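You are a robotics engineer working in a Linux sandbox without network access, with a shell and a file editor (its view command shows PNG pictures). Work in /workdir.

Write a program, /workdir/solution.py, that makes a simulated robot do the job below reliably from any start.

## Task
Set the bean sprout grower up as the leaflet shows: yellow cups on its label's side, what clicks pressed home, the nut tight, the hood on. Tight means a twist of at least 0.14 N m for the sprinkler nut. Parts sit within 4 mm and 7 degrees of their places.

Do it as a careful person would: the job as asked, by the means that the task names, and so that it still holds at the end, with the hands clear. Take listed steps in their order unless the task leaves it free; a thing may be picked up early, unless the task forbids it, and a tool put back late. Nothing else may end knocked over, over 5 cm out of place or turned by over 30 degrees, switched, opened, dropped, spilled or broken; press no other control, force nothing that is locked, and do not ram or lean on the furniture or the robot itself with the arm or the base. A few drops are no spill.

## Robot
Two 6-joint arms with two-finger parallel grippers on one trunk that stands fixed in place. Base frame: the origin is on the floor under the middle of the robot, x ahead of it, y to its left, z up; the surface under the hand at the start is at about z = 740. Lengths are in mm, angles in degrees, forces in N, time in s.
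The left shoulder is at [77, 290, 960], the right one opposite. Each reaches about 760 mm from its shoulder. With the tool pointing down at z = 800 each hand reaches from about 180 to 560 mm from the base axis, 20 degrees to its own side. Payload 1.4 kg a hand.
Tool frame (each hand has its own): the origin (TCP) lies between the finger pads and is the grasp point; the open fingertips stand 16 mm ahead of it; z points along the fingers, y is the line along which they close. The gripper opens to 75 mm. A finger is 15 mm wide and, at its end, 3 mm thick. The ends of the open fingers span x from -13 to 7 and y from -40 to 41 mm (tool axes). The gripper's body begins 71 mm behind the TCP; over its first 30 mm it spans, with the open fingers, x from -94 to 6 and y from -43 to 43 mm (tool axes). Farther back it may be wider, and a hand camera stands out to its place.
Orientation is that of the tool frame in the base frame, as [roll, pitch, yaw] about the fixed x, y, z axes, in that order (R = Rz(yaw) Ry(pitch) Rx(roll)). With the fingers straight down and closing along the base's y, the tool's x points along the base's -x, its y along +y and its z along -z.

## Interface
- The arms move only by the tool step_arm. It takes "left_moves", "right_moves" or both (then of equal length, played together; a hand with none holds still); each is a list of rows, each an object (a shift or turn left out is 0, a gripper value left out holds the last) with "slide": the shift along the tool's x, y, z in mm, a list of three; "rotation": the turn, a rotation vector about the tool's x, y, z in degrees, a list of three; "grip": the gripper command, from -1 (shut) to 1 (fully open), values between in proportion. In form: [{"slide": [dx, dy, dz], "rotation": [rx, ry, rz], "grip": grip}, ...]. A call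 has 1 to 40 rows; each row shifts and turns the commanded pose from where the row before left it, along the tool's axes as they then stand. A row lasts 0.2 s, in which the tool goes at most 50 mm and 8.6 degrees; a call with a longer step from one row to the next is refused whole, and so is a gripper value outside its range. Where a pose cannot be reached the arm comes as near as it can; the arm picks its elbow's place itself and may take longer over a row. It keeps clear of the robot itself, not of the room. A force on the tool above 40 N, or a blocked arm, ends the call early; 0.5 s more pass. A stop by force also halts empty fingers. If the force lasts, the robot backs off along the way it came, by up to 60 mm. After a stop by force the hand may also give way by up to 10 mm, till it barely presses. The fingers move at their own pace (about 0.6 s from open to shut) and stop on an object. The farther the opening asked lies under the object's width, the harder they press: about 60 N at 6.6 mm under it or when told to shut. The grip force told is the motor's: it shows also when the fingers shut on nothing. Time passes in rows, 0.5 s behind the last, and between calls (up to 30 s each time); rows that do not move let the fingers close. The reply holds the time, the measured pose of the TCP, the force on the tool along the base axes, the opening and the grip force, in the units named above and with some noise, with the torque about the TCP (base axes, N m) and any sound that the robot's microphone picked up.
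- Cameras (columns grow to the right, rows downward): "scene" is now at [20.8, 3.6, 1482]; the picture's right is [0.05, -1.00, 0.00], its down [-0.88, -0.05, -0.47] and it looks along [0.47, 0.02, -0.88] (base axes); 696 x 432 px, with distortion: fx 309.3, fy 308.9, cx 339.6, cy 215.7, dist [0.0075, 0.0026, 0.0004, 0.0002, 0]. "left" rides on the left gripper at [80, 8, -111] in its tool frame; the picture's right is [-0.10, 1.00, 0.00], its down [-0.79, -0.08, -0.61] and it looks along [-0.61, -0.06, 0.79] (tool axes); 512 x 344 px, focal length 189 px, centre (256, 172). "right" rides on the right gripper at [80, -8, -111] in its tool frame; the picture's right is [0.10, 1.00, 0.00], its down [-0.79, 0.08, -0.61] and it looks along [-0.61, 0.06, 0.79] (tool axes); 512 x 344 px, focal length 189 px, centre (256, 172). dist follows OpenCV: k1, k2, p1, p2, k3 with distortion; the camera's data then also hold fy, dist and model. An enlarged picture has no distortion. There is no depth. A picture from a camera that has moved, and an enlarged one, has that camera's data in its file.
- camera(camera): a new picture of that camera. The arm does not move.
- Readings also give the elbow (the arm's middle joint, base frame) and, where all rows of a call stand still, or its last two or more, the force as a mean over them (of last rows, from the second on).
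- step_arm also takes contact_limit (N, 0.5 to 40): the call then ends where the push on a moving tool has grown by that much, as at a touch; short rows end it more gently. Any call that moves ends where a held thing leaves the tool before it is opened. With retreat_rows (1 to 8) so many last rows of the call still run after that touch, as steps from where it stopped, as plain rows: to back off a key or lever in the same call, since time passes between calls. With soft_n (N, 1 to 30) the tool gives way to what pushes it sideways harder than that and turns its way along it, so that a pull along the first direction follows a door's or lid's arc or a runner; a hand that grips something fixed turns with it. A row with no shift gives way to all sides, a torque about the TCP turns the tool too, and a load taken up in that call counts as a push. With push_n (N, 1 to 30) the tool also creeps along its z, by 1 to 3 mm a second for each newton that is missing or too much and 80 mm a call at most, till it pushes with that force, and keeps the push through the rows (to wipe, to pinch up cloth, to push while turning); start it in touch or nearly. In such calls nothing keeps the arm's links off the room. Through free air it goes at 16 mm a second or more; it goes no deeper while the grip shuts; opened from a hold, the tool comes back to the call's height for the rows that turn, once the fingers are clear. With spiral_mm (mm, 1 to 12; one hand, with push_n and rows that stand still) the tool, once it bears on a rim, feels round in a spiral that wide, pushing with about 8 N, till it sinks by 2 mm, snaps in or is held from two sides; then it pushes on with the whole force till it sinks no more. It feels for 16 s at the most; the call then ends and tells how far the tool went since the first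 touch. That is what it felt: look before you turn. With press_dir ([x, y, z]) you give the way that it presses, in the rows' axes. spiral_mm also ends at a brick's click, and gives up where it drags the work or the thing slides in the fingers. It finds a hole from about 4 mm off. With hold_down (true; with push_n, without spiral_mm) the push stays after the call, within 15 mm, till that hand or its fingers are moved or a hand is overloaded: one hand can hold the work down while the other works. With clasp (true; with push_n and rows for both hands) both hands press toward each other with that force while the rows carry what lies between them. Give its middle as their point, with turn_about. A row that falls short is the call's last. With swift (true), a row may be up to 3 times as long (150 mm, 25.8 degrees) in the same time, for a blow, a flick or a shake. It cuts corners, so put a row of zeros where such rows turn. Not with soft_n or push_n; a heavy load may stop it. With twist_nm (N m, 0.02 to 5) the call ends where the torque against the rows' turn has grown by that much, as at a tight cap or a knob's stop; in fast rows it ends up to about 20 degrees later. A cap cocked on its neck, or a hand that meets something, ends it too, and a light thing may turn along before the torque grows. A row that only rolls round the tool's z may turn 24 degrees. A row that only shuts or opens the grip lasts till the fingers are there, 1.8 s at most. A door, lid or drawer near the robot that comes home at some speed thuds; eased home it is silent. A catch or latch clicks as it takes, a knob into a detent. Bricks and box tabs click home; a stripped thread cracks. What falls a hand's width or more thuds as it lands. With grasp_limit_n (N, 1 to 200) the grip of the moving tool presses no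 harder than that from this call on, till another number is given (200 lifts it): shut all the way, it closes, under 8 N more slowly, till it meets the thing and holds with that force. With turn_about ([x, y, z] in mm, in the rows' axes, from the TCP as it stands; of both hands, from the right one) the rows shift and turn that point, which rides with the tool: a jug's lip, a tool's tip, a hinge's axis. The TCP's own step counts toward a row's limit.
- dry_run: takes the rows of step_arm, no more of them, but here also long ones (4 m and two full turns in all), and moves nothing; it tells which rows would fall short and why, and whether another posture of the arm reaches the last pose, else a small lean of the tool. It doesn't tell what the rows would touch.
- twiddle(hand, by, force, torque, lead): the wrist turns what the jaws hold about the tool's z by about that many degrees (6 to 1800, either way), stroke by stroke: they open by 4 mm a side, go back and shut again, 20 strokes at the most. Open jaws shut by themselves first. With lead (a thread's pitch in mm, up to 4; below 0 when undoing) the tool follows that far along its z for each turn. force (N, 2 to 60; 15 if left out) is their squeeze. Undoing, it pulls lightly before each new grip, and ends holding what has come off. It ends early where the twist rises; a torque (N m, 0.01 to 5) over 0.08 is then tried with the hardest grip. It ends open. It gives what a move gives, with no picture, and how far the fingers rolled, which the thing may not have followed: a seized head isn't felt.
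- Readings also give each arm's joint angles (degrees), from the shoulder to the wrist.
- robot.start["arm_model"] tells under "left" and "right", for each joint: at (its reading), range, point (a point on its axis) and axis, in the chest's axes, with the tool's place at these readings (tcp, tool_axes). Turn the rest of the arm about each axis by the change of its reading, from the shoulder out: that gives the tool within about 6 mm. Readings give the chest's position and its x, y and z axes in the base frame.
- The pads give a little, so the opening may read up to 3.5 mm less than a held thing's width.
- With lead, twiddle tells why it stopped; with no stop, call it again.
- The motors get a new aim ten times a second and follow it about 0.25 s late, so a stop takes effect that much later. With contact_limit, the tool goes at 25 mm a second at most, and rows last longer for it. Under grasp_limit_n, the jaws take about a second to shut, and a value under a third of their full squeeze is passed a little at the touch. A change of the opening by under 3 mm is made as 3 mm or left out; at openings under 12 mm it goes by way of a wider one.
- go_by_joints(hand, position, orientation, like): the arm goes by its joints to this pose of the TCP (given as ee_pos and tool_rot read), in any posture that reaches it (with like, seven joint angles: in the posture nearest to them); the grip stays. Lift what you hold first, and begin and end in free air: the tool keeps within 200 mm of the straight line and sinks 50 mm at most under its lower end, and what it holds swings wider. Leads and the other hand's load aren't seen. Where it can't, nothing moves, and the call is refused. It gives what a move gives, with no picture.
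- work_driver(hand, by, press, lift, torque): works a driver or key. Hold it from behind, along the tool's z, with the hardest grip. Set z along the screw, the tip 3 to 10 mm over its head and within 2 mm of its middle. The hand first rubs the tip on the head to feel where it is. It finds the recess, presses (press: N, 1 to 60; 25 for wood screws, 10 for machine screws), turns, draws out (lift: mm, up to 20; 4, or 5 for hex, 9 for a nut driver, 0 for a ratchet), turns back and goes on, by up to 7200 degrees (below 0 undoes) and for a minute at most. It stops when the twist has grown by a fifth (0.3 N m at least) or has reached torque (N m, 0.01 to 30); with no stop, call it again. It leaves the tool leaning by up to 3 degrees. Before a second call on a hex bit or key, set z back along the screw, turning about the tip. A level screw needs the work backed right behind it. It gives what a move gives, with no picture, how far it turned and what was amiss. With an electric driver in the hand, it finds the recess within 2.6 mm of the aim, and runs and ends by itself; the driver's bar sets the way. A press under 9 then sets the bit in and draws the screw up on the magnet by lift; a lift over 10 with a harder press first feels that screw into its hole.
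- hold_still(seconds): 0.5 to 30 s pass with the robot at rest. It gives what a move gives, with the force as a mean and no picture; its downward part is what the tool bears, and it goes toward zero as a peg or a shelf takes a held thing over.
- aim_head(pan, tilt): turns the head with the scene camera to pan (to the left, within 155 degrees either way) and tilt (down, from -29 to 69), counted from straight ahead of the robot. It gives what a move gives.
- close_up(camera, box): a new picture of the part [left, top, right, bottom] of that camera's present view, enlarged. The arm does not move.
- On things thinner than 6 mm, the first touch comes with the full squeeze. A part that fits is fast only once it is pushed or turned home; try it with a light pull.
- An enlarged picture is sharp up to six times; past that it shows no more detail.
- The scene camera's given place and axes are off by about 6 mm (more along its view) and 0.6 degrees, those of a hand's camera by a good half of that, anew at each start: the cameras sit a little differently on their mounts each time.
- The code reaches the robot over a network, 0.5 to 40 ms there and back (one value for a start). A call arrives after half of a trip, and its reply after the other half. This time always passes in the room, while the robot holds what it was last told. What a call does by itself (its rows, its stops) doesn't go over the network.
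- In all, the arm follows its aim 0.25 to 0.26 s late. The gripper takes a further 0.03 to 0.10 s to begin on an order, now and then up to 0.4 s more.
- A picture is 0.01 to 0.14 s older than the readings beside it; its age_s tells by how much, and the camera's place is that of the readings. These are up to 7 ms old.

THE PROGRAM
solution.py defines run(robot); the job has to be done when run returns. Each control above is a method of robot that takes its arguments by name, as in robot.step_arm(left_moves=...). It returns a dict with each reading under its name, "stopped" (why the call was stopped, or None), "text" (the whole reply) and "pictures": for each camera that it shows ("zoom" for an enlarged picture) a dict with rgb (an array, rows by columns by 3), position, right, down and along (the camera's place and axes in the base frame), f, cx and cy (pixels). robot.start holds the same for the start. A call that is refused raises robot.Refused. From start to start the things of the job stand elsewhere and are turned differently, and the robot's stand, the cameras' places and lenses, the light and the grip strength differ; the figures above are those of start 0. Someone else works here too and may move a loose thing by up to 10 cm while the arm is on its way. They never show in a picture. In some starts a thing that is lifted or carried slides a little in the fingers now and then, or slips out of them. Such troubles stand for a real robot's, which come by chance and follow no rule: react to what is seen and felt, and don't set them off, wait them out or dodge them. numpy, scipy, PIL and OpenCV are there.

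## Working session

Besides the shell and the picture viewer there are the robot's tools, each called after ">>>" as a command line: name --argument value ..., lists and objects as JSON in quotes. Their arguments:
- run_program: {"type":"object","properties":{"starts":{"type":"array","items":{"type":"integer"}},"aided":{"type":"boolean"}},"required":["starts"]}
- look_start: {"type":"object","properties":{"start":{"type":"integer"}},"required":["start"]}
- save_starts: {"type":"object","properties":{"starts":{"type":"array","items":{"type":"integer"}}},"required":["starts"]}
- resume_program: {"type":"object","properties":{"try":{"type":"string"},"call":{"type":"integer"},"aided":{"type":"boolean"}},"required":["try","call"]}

Start 0 reads:
t: 0.0
left_ee_pos: [311.7, 120.3, 974.6]
left_tool_rot: [-179.2, 0.1, 179.1]
left_wrist_force: [0.7, 0.8, 0.2]
left_moment: [-0.02, 0.01, -0.01]
left_width: 75.0
left_finger_force: 0.0
left_joint angles: [31.1, 15.8, 0.0, 87.8, 75.9, 89.3, 30.2]
left_elbow: [138.9, 253.2, 1213.9]
right_ee_pos: [315.6, -103.1, 974.0]
right_tool_rot: [179.5, -0.2, -179.3]
right_wrist_force: [-0.1, 0.3, -0.6]
right_moment: [0.02, -0.03, 0.02]
right_width: 75.0
right_finger_force: 0.1
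right_joint angles: [33.1, 19.0, 0.0, 83.7, 77.2, 89.4, 32.4]
right_elbow: [149.2, -241.9, 1210.0]
chest position: [0.2, 0.1, 960.0]
chest axes: [[1.0, 0.0, 0.0], [0.0, 1.0, 0.0], [0.0, 0.0, 1.0]]
head pan, tilt: [3.1, 62.1]
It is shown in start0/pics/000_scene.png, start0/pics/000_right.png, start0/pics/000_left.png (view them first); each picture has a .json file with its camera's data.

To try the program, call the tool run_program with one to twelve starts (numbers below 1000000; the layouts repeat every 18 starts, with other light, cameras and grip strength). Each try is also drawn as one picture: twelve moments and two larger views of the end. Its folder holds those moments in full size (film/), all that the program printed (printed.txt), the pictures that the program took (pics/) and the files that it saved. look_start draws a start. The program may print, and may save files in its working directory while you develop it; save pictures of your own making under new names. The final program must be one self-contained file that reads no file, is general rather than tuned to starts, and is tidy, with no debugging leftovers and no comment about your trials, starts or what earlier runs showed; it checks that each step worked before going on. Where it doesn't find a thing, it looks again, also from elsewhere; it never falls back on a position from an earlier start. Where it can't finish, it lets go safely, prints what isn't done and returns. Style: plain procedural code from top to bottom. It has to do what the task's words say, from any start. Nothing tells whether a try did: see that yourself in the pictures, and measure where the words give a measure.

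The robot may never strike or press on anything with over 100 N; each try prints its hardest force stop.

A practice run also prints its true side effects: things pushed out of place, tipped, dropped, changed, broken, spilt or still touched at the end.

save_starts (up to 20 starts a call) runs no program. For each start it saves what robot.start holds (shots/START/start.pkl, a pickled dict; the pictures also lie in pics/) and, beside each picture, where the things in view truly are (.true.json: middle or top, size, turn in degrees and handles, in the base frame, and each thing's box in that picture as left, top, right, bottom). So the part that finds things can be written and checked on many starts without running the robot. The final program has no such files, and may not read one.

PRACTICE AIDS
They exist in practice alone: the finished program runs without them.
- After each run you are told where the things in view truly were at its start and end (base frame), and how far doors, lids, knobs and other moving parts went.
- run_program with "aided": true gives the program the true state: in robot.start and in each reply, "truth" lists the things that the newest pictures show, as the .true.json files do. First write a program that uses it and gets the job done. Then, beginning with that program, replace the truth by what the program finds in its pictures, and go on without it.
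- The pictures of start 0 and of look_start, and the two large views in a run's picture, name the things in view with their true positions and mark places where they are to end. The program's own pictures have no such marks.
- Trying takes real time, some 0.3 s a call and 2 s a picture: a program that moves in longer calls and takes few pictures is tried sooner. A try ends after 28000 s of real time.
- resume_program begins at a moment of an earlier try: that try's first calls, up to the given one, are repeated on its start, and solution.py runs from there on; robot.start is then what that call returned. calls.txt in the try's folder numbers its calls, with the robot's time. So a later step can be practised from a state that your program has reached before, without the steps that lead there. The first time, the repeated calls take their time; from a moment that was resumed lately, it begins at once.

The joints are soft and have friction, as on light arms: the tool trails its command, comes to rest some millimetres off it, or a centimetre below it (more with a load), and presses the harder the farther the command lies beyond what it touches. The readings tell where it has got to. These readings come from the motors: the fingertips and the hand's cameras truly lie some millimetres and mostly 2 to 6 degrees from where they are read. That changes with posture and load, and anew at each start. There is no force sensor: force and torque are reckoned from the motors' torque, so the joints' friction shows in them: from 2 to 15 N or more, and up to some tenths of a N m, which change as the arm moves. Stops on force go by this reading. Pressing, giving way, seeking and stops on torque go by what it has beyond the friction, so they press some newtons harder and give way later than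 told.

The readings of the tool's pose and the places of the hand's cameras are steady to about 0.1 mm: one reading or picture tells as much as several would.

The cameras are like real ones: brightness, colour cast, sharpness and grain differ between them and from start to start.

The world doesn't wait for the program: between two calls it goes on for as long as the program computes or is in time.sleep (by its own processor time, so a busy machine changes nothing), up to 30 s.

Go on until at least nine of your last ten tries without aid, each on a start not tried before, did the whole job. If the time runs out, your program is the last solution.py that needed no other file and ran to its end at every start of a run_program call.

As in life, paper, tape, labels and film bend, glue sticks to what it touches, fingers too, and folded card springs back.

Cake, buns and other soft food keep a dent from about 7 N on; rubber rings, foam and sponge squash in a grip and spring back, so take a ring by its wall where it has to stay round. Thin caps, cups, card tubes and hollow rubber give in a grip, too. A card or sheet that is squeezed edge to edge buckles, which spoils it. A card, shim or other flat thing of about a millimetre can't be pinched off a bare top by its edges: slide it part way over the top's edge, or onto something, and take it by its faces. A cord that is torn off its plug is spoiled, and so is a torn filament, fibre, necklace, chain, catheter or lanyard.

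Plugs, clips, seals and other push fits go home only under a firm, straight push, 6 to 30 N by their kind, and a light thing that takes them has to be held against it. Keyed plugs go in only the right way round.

```bash
cd /workdir; ls -laR . | head -60; for f in start0/pics/*.json; do echo $f; cat $f; echo; done
```

```text
.:
total 16
drwxr-xr-x  4 agent agent 4096 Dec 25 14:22 .
drwxr-xr-x 22 root  root  4096 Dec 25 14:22 ..
drwxr-xr-x  2 agent agent 4096 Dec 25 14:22 pics
drwxr-xr-x  3 agent agent 4096 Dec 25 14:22 start0

./pics:
total 8
drwxr-xr-x 2 agent agent 4096 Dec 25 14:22 .
drwxr-xr-x 4 agent agent 4096 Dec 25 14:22 ..

./start0:
total 12
drwxr-xr-x 3 agent agent 4096 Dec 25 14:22 .
drwxr-xr-x 4 agent agent 4096 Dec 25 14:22 ..
drwxr-xr-x 2 agent agent 4096 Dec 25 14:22 pics

./start0/pics:
total 1084
drwxr-xr-x 2 agent agent   4096 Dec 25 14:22 .
drwxr-xr-x 3 agent agent   4096 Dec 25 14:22 ..
-rw-r--r-- 1 agent agent    196 Jan  1  1970 000_left.json
-rw-r--r-- 1 agent agent 272031 Jan  1  1970 000_left.png
-rw-r--r-- 1 agent agent    196 Jan  1  1970 000_right.json
-rw-r--r-- 1 agent agent 311642 Jan  1  1970 000_right.png
-rw-r--r-- 1 agent agent    270 Jan  1  1970 000_scene.json
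-rw-r--r-- 1 agent agent 497902 Jan  1  1970 000_scene.png
start0/pics/000_left.json
{"position": [232.3, 131.1, 1084.8], "right": [0.1133, 0.9935, -0.0136], "down": [0.7842, -0.0811, 0.6151], "along": [0.61, -0.0804, -0.7883], "f": 189.3, "cx": 256.0, "cy": 172.0, "age_s": 0.031}
start0/pics/000_right.json
{"position": [234.7, -112.6, 1085.3], "right": [-0.1088, 0.994, 0.0105], "down": [0.7883, 0.0798, 0.6102], "along": [0.6057, 0.0748, -0.7922], "f": 189.3, "cx": 256.0, "cy": 172.0, "age_s": 0.043}
start0/pics/000_scene.json
{"position": [20.8, 3.6, 1482.0], "right": [0.0533, -0.9986, 0.0], "down": [-0.8828, -0.0471, -0.4673], "along": [0.4666, 0.0249, -0.8841], "f": 309.3, "cx": 339.6, "cy": 215.7, "fy": 308.9, "dist": [0.0075, 0.0026, 0.0004, 0.0002, 0], "model": "radial", "age_s": 0.035}
```

View /workdir/start0/pics/000_scene.png

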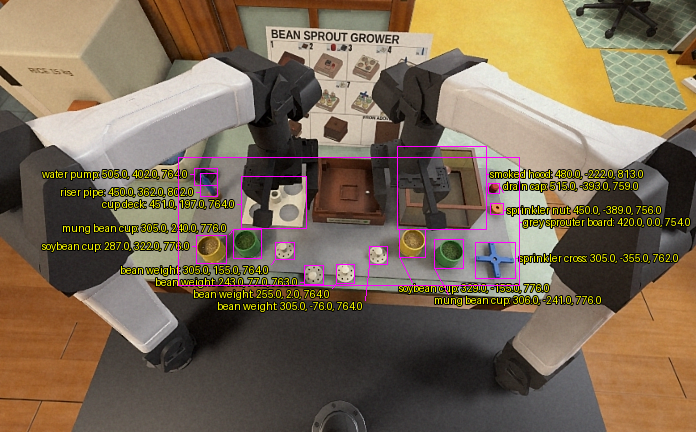

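View /workdir/start0/pics/000_right.png

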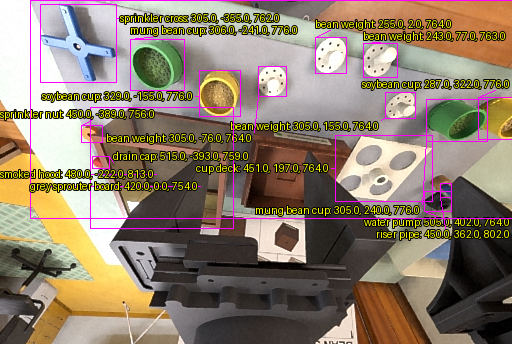

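View /workdir/start0/pics/000_left.png

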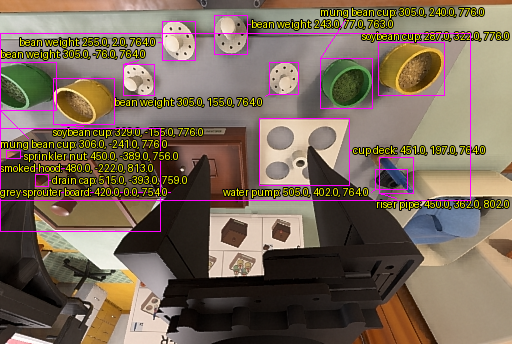

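>>> save_starts --starts '[0,1,2,3,4,5,6,7,8,9,10,11,12,13,14,15,16,17]'

```text
shots/0: start.pkl, pics/000_scene.true.json, pics/000_right.true.json, pics/000_left.true.json
shots/1: start.pkl, pics/000_scene.true.json, pics/000_right.true.json, pics/000_left.true.json
shots/2: start.pkl, pics/000_scene.true.json, pics/000_right.true.json, pics/000_left.true.json
shots/3: start.pkl, pics/000_scene.true.json, pics/000_right.true.json, pics/000_left.true.json
shots/4: start.pkl, pics/000_scene.true.json, pics/000_right.true.json, pics/000_left.true.json
shots/5: start.pkl, pics/000_scene.true.json, pics/000_right.true.json, pics/000_left.true.json
shots/6: start.pkl, pics/000_scene.true.json, pics/000_right.true.json, pics/000_left.true.json
shots/7: start.pkl, pics/000_scene.true.json, pics/000_right.true.json, pics/000_left.true.json
shots/8: start.pkl, pics/000_scene.true.json, pics/000_right.true.json, pics/000_left.true.json
shots/9: start.pkl, pics/000_scene.true.json, pics/000_right.true.json, pics/000_left.true.json
shots/10: start.pkl, pics/000_scene.true.json, pics/000_right.true.json, pics/000_left.true.json
shots/11: start.pkl, pics/000_scene.true.json, pics/000_right.true.json, pics/000_left.true.json
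shots/12: start.pkl, pics/000_scene.true.json, pics/000_right.true.json, pics/000_left.true.json
shots/13: start.pkl, pics/000_scene.true.json, pics/000_right.true.json, pics/000_left.true.json
shots/14: start.pkl, pics/000_scene.true.json, pics/000_right.true.json, pics/000_left.true.json
shots/15: start.pkl, pics/000_scene.true.json, pics/000_right.true.json, pics/000_left.true.json
shots/16: start.pkl, pics/000_scene.true.json, pics/000_right.true.json, pics/000_left.true.json
shots/17: start.pkl, pics/000_scene.true.json, pics/000_right.true.json, pics/000_left.true.json
```

>>> look_start --start 1

```text
t: 0.0
left_ee_pos: [305.3, 132.9, 973.4]
left_tool_rot: [-179.8, 0.1, 179.2]
left_wrist_force: [-0.1, -0.2, 0.5]
left_moment: [0.0, 0.0, 0.0]
left_width: 74.9
left_finger_force: 0.0
left_joint angles: [30.1, 13.4, 0.0, 91.0, 75.4, 89.9, 29.3]
left_elbow: [130.1, 259.0, 1217.0]
right_ee_pos: [300.0, -145.6, 1012.8]
right_tool_rot: [-179.8, 0.0, -179.2]
right_wrist_force: [0.4, 0.1, 0.5]
right_moment: [-0.03, -0.02, -0.03]
right_width: 74.9
right_finger_force: 0.0
right_joint angles: [28.8, 11.9, 0.0, 84.0, 84.2, 90.2, 27.9]
right_elbow: [124.8, -264.0, 1217.7]
chest position: [0.1, 0.0, 959.9]
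chest axes: [[1.0, -0.0004, 0.0], [0.0004, 1.0, 0.0], [0.0, 0.0, 1.0]]
head pan, tilt: [3.2, 64.0]
pictures: runs/002_start1/pics/000_scene.png, runs/002_start1/pics/000_right.png, runs/002_start1/pics/000_left.png
```

```bash
cd /workdir; ls -R shots/0 runs; cat shots/0/pics/000_scene.true.json; echo; python3 -c "
import pickle
d=pickle.load(open('shots/0/start.pkl','rb'))
for k,v in d.items():
    if k=='pictures':
        for c,p in v.items(): print(c,{a:(b if a!='rgb' else b.shape) for a,b in p.items()})
    else: print(k,repr(v))
"; nproc; free -g; python3 --version; pip list 2>/dev/null
```

```text
runs:
002_start1

runs/002_start1:
pics

runs/002_start1/pics:
000_left.json
000_left.png
000_right.json
000_right.png
000_scene.json
000_scene.png

shots/0:
pics
start.pkl

shots/0/pics:
000_left.json
000_left.png
000_left.true.json
000_right.json
000_right.png
000_right.true.json
000_scene.json
000_scene.png
000_scene.true.json
{"time_s": 0.0, "things": [{"name": "cup deck", "centre": [451.0, 197.0, 764.0], "size": [159.0, 159.0, 30.0], "yaw": -90.0, "tilt": 0, "foot_top_z": [749.0, 779.0], "box": [241, 176, 306, 228]}, {"name": "soybean cup", "centre": [287.0, 322.0, 776.0], "size": [58.0, 58.0, 55.0], "yaw": -100.0, "tilt": 0, "foot_top_z": [749.0, 804.0], "box": [196, 235, 226, 263]}, {"name": "bean weight", "centre": [305.0, 155.0, 764.0], "size": [46.0, 46.0, 31.0], "yaw": -90.0, "tilt": 0, "foot_top_z": [749.0, 780.0], "box": [275, 242, 294, 259]}, {"name": "soybean cup", "centre": [329.0, -155.0, 776.0], "size": [58.0, 58.0, 55.0], "yaw": 39.0, "tilt": 0, "foot_top_z": [749.0, 804.0], "box": [399, 229, 425, 257]}, {"name": "bean weight", "centre": [243.0, 77.0, 763.0], "size": [46.0, 46.0, 31.0], "yaw": -180.0, "tilt": 24, "foot_top_z": [739.0, 786.0], "box":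 [304, 265, 323, 284]}, {"name": "mung bean cup", "centre": [306.0, -241.0, 776.0], "size": [58.0, 58.0, 55.0], "yaw": -90.0, "tilt": 0, "foot_top_z": [749.0, 804.0], "box": [434, 239, 463, 268]}, {"name": "bean weight", "centre": [255.0, 2.0, 764.0], "size": [46.0, 46.0, 31.0], "yaw": 113.0, "tilt": 0, "foot_top_z": [749.0, 780.0], "box": [336, 264, 354, 283]}, {"name": "mung bean cup", "centre": [305.0, 240.0, 776.0], "size": [58.0, 58.0, 55.0], "yaw": -90.0, "tilt": 0, "foot_top_z": [749.0, 804.0], "box": [233, 229, 261, 258]}, {"name": "bean weight", "centre": [305.0, -76.0, 764.0], "size": [46.0, 46.0, 31.0], "yaw": -90.0, "tilt": 0, "foot_top_z": [749.0, 780.0], "box": [369, 246, 387, 264]}, {"name": "sprinkler cross", "centre": [305.0, -355.0, 762.0], "size": [90.0, 90.0, 10.0], "yaw": -90.0, "tilt": 0, "foot_top_z": [757.0, 767.0], "box": [475, 242, 515, 278]}, {"name": "smoked hood", "centre": [480.0, -222.0, 813.0], "size": [181.0, 181.0, 129.0], "yaw": -90.0, "tilt": 0, "foot_top_z": [749.0, 878.0], "box": [397, 146, 486, 229]}, {"name": "drain cap", "centre": [515.0, -393.0, 759.0], "size": [22.0, 22.0, 20.0], "yaw": -2.0, "tilt": 0, "foot_top_z": [749.0, 769.0], "box": [488, 183, 499, 193]}, {"name": "water pump", "centre": [505.0, 402.0, 764.0], "size": [40.0, 40.0, 30.0], "yaw": 162.0, "tilt": 0, "foot_top_z": [749.0, 779.0], "box": [194, 168, 217, 185]}, {"name": "riser pipe", "centre": [450.0, 362.0, 802.0], "size": [16.0, 16.0, 107.0], "yaw": -90.0, "tilt": 0, "foot_top_z": [749.0, 856.0], "box": [200, 173, 217, 196]}, {"name": "sprinkler nut", "centre": [450.0, -389.0, 756.0], "size": [30.0, 30.0, 15.0], "yaw": 2.0, "tilt": 0, "foot_top_z": [749.0, 764.0], "box": [490, 203, 503, 214]}, {"name": "grey sprouter board", "centre": [420.0, 0.0, 754.0], "size":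 [820.0, 340.0, 29.0], "yaw": -90.0, "tilt": 0, "foot_top_z": [740.0, 769.0], "box": [178, 157, 519, 285]}]}
stopped None
text 't: 0.0\nleft_ee_pos: [311.7, 120.3, 974.6]\nleft_tool_rot: [-179.2, 0.1, 179.1]\nleft_wrist_force: [0.7, 0.8, 0.2]\nleft_moment: [-0.02, 0.01, -0.01]\nleft_width: 75.0\nleft_finger_force: 0.0\nleft_joint angles: [31.1, 15.8, 0.0, 87.8, 75.9, 89.3, 30.2]\nleft_elbow: [138.9, 253.2, 1213.9]\nright_ee_pos: [315.6, -103.1, 974.0]\nright_tool_rot: [179.5, -0.2, -179.3]\nright_wrist_force: [-0.1, 0.3, -0.6]\nright_moment: [0.02, -0.03, 0.02]\nright_width: 75.0\nright_finger_force: 0.1\nright_joint angles: [33.1, 19.0, 0.0, 83.7, 77.2, 89.4, 32.4]\nright_elbow: [149.2, -241.9, 1210.0]\nchest position: [0.2, 0.1, 960.0]\nchest axes: [[1.0, 0.0, 0.0], [0.0, 1.0, 0.0], [0.0, 0.0, 1.0]]\nhead pan, tilt: [3.1, 62.1]'
t 0.0
left_ee_pos [311.7, 120.3, 974.6]
left_tool_rot [-179.2, 0.1, 179.1]
left_wrist_force [0.7, 0.8, 0.2]
left_moment [-0.02, 0.01, -0.01]
left_width 75.0
left_finger_force 0.0
left_joint angles [31.1, 15.8, 0.0, 87.8, 75.9, 89.3, 30.2]
left_elbow [138.9, 253.2, 1213.9]
right_ee_pos [315.6, -103.1, 974.0]
right_tool_rot [179.5, -0.2, -179.3]
right_wrist_force [-0.1, 0.3, -0.6]
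right_moment [0.02, -0.03, 0.02]
right_width 75.0
right_finger_force 0.1
right_joint angles [33.1, 19.0, 0.0, 83.7, 77.2, 89.4, 32.4]
right_elbow [149.2, -241.9, 1210.0]
chest position [0.2, 0.1, 960.0]
chest axes [[1.0, 0.0, 0.0], [0.0, 1.0, 0.0], [0.0, 0.0, 1.0]]
head pan, tilt [3.1, 62.1]
scene {'position': array([  20.8,    3.6, 1482. ]), 'right': array([ 0.0533, -0.9986,  0.    ]), 'down': array([-0.8828, -0.0471, -0.4673]), 'along': array([ 0.4666,  0.0249, -0.8841]), 'f': 309.3, 'cx': 339.6, 'cy': 215.7, 'fy': 308.9, 'dist': array([0.0075, 0.0026, 0.0004, 0.0002, 0.    ]), 'model': 'radial', 'age_s': 0.035, 'rgb': (432, 696, 3)}
right {'position': array([ 234.7, -112.6, 1085.3]), 'right': array([-0.1088,  0.994 ,  0.0105]), 'down': array([0.7883, 0.0798, 0.6102]), 'along': array([ 0.6057,  0.0748, -0.7922]), 'f': 189.3, 'cx': 256.0, 'cy': 172.0, 'age_s': 0.043, 'rgb': (344, 512, 3)}
left {'position': array([ 232.3,  131.1, 1084.8]), 'right': array([ 0.1133,  0.9935, -0.0136]), 'down': array([ 0.7842, -0.0811,  0.6151]), 'along': array([ 0.61  , -0.0804, -0.7883]), 'f': 189.3, 'cx': 256.0, 'cy': 172.0, 'age_s': 0.031, 'rgb': (344, 512, 3)}
arm_model {'left': {'at': [31.08, 15.78, 0.0, 87.78, 75.9, 89.34, 30.22], 'range': [[-148.0, 173.0], [-88.0, 118.0], [0.0, 0.0], [2.0, 175.0], [-88.0, 88.0], [2.0, 178.0], [-118.0, 118.0]], 'point': [[60.0, 300.0, -40.9], [77.1, 289.7, 0.0], [77.1, 289.7, 0.0], [138.6, 252.6, 254.1], [354.6, 122.4, 254.9], [389.1, 101.7, 181.3], [355.3, 121.5, 145.6]], 'axis': [[0.0, 0.0, -1.0], [0.5162, 0.8565, 0.0], [0.0, 0.0, 0.0], [0.5162, 0.8565, 0.0], [0.5162, 0.8565, 0.0], [0.8564, -0.5162, 0.0095], [-0.0022, 0.0148, 0.9999]], 'slides': [False, False, False, False, False, False, False], 'tcp': [311.6, 120.3, 14.6], 'tool_axes': [[-0.9999,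 0.015, -0.0024], [0.0151, 0.9998, -0.0147], [0.0022, -0.0148, -0.9999]]}, 'right': {'at': [33.15, 19.04, 0.0, 83.69, 77.16, 89.42, 32.44], 'range': [[-148.0, 173.0], [-88.0, 118.0], [0.0, 0.0], [2.0, 175.0], [-88.0, 88.0], [2.0, 178.0], [-118.0, 118.0]], 'point': [[60.0, -300.0, -40.9], [76.7, -289.0, 0.0], [76.7, -289.0, 0.0], [148.8, -242.0, 249.6], [360.0, -104.0, 254.1], [393.2, -82.4, 180.2], [360.0, -103.7, 144.8]], 'axis': [[0.0, 0.0, 1.0], [-0.5468, 0.8373, 0.0], [0.0, 0.0, 0.0], [-0.5468, 0.8373, 0.0], [-0.5468, 0.8373, 0.0], [-0.8373, -0.5468, -0.002], [-0.0039, 0.0095, -0.9999]], 'slides': [False, False, False, False, False, False, False], 'tcp': [315.5, -103.0, 14.0], 'tool_axes': [[-0.9999, -0.0123, 0.0037], [-0.0123, 0.9999, 0.0095], [-0.0039, 0.0095, -0.9999]]}}
2
               total        used        free      shared  buff/cache   available
Mem:               3           0           3           0           0           3
Swap:              0           0           0
Python 3.13.15
```

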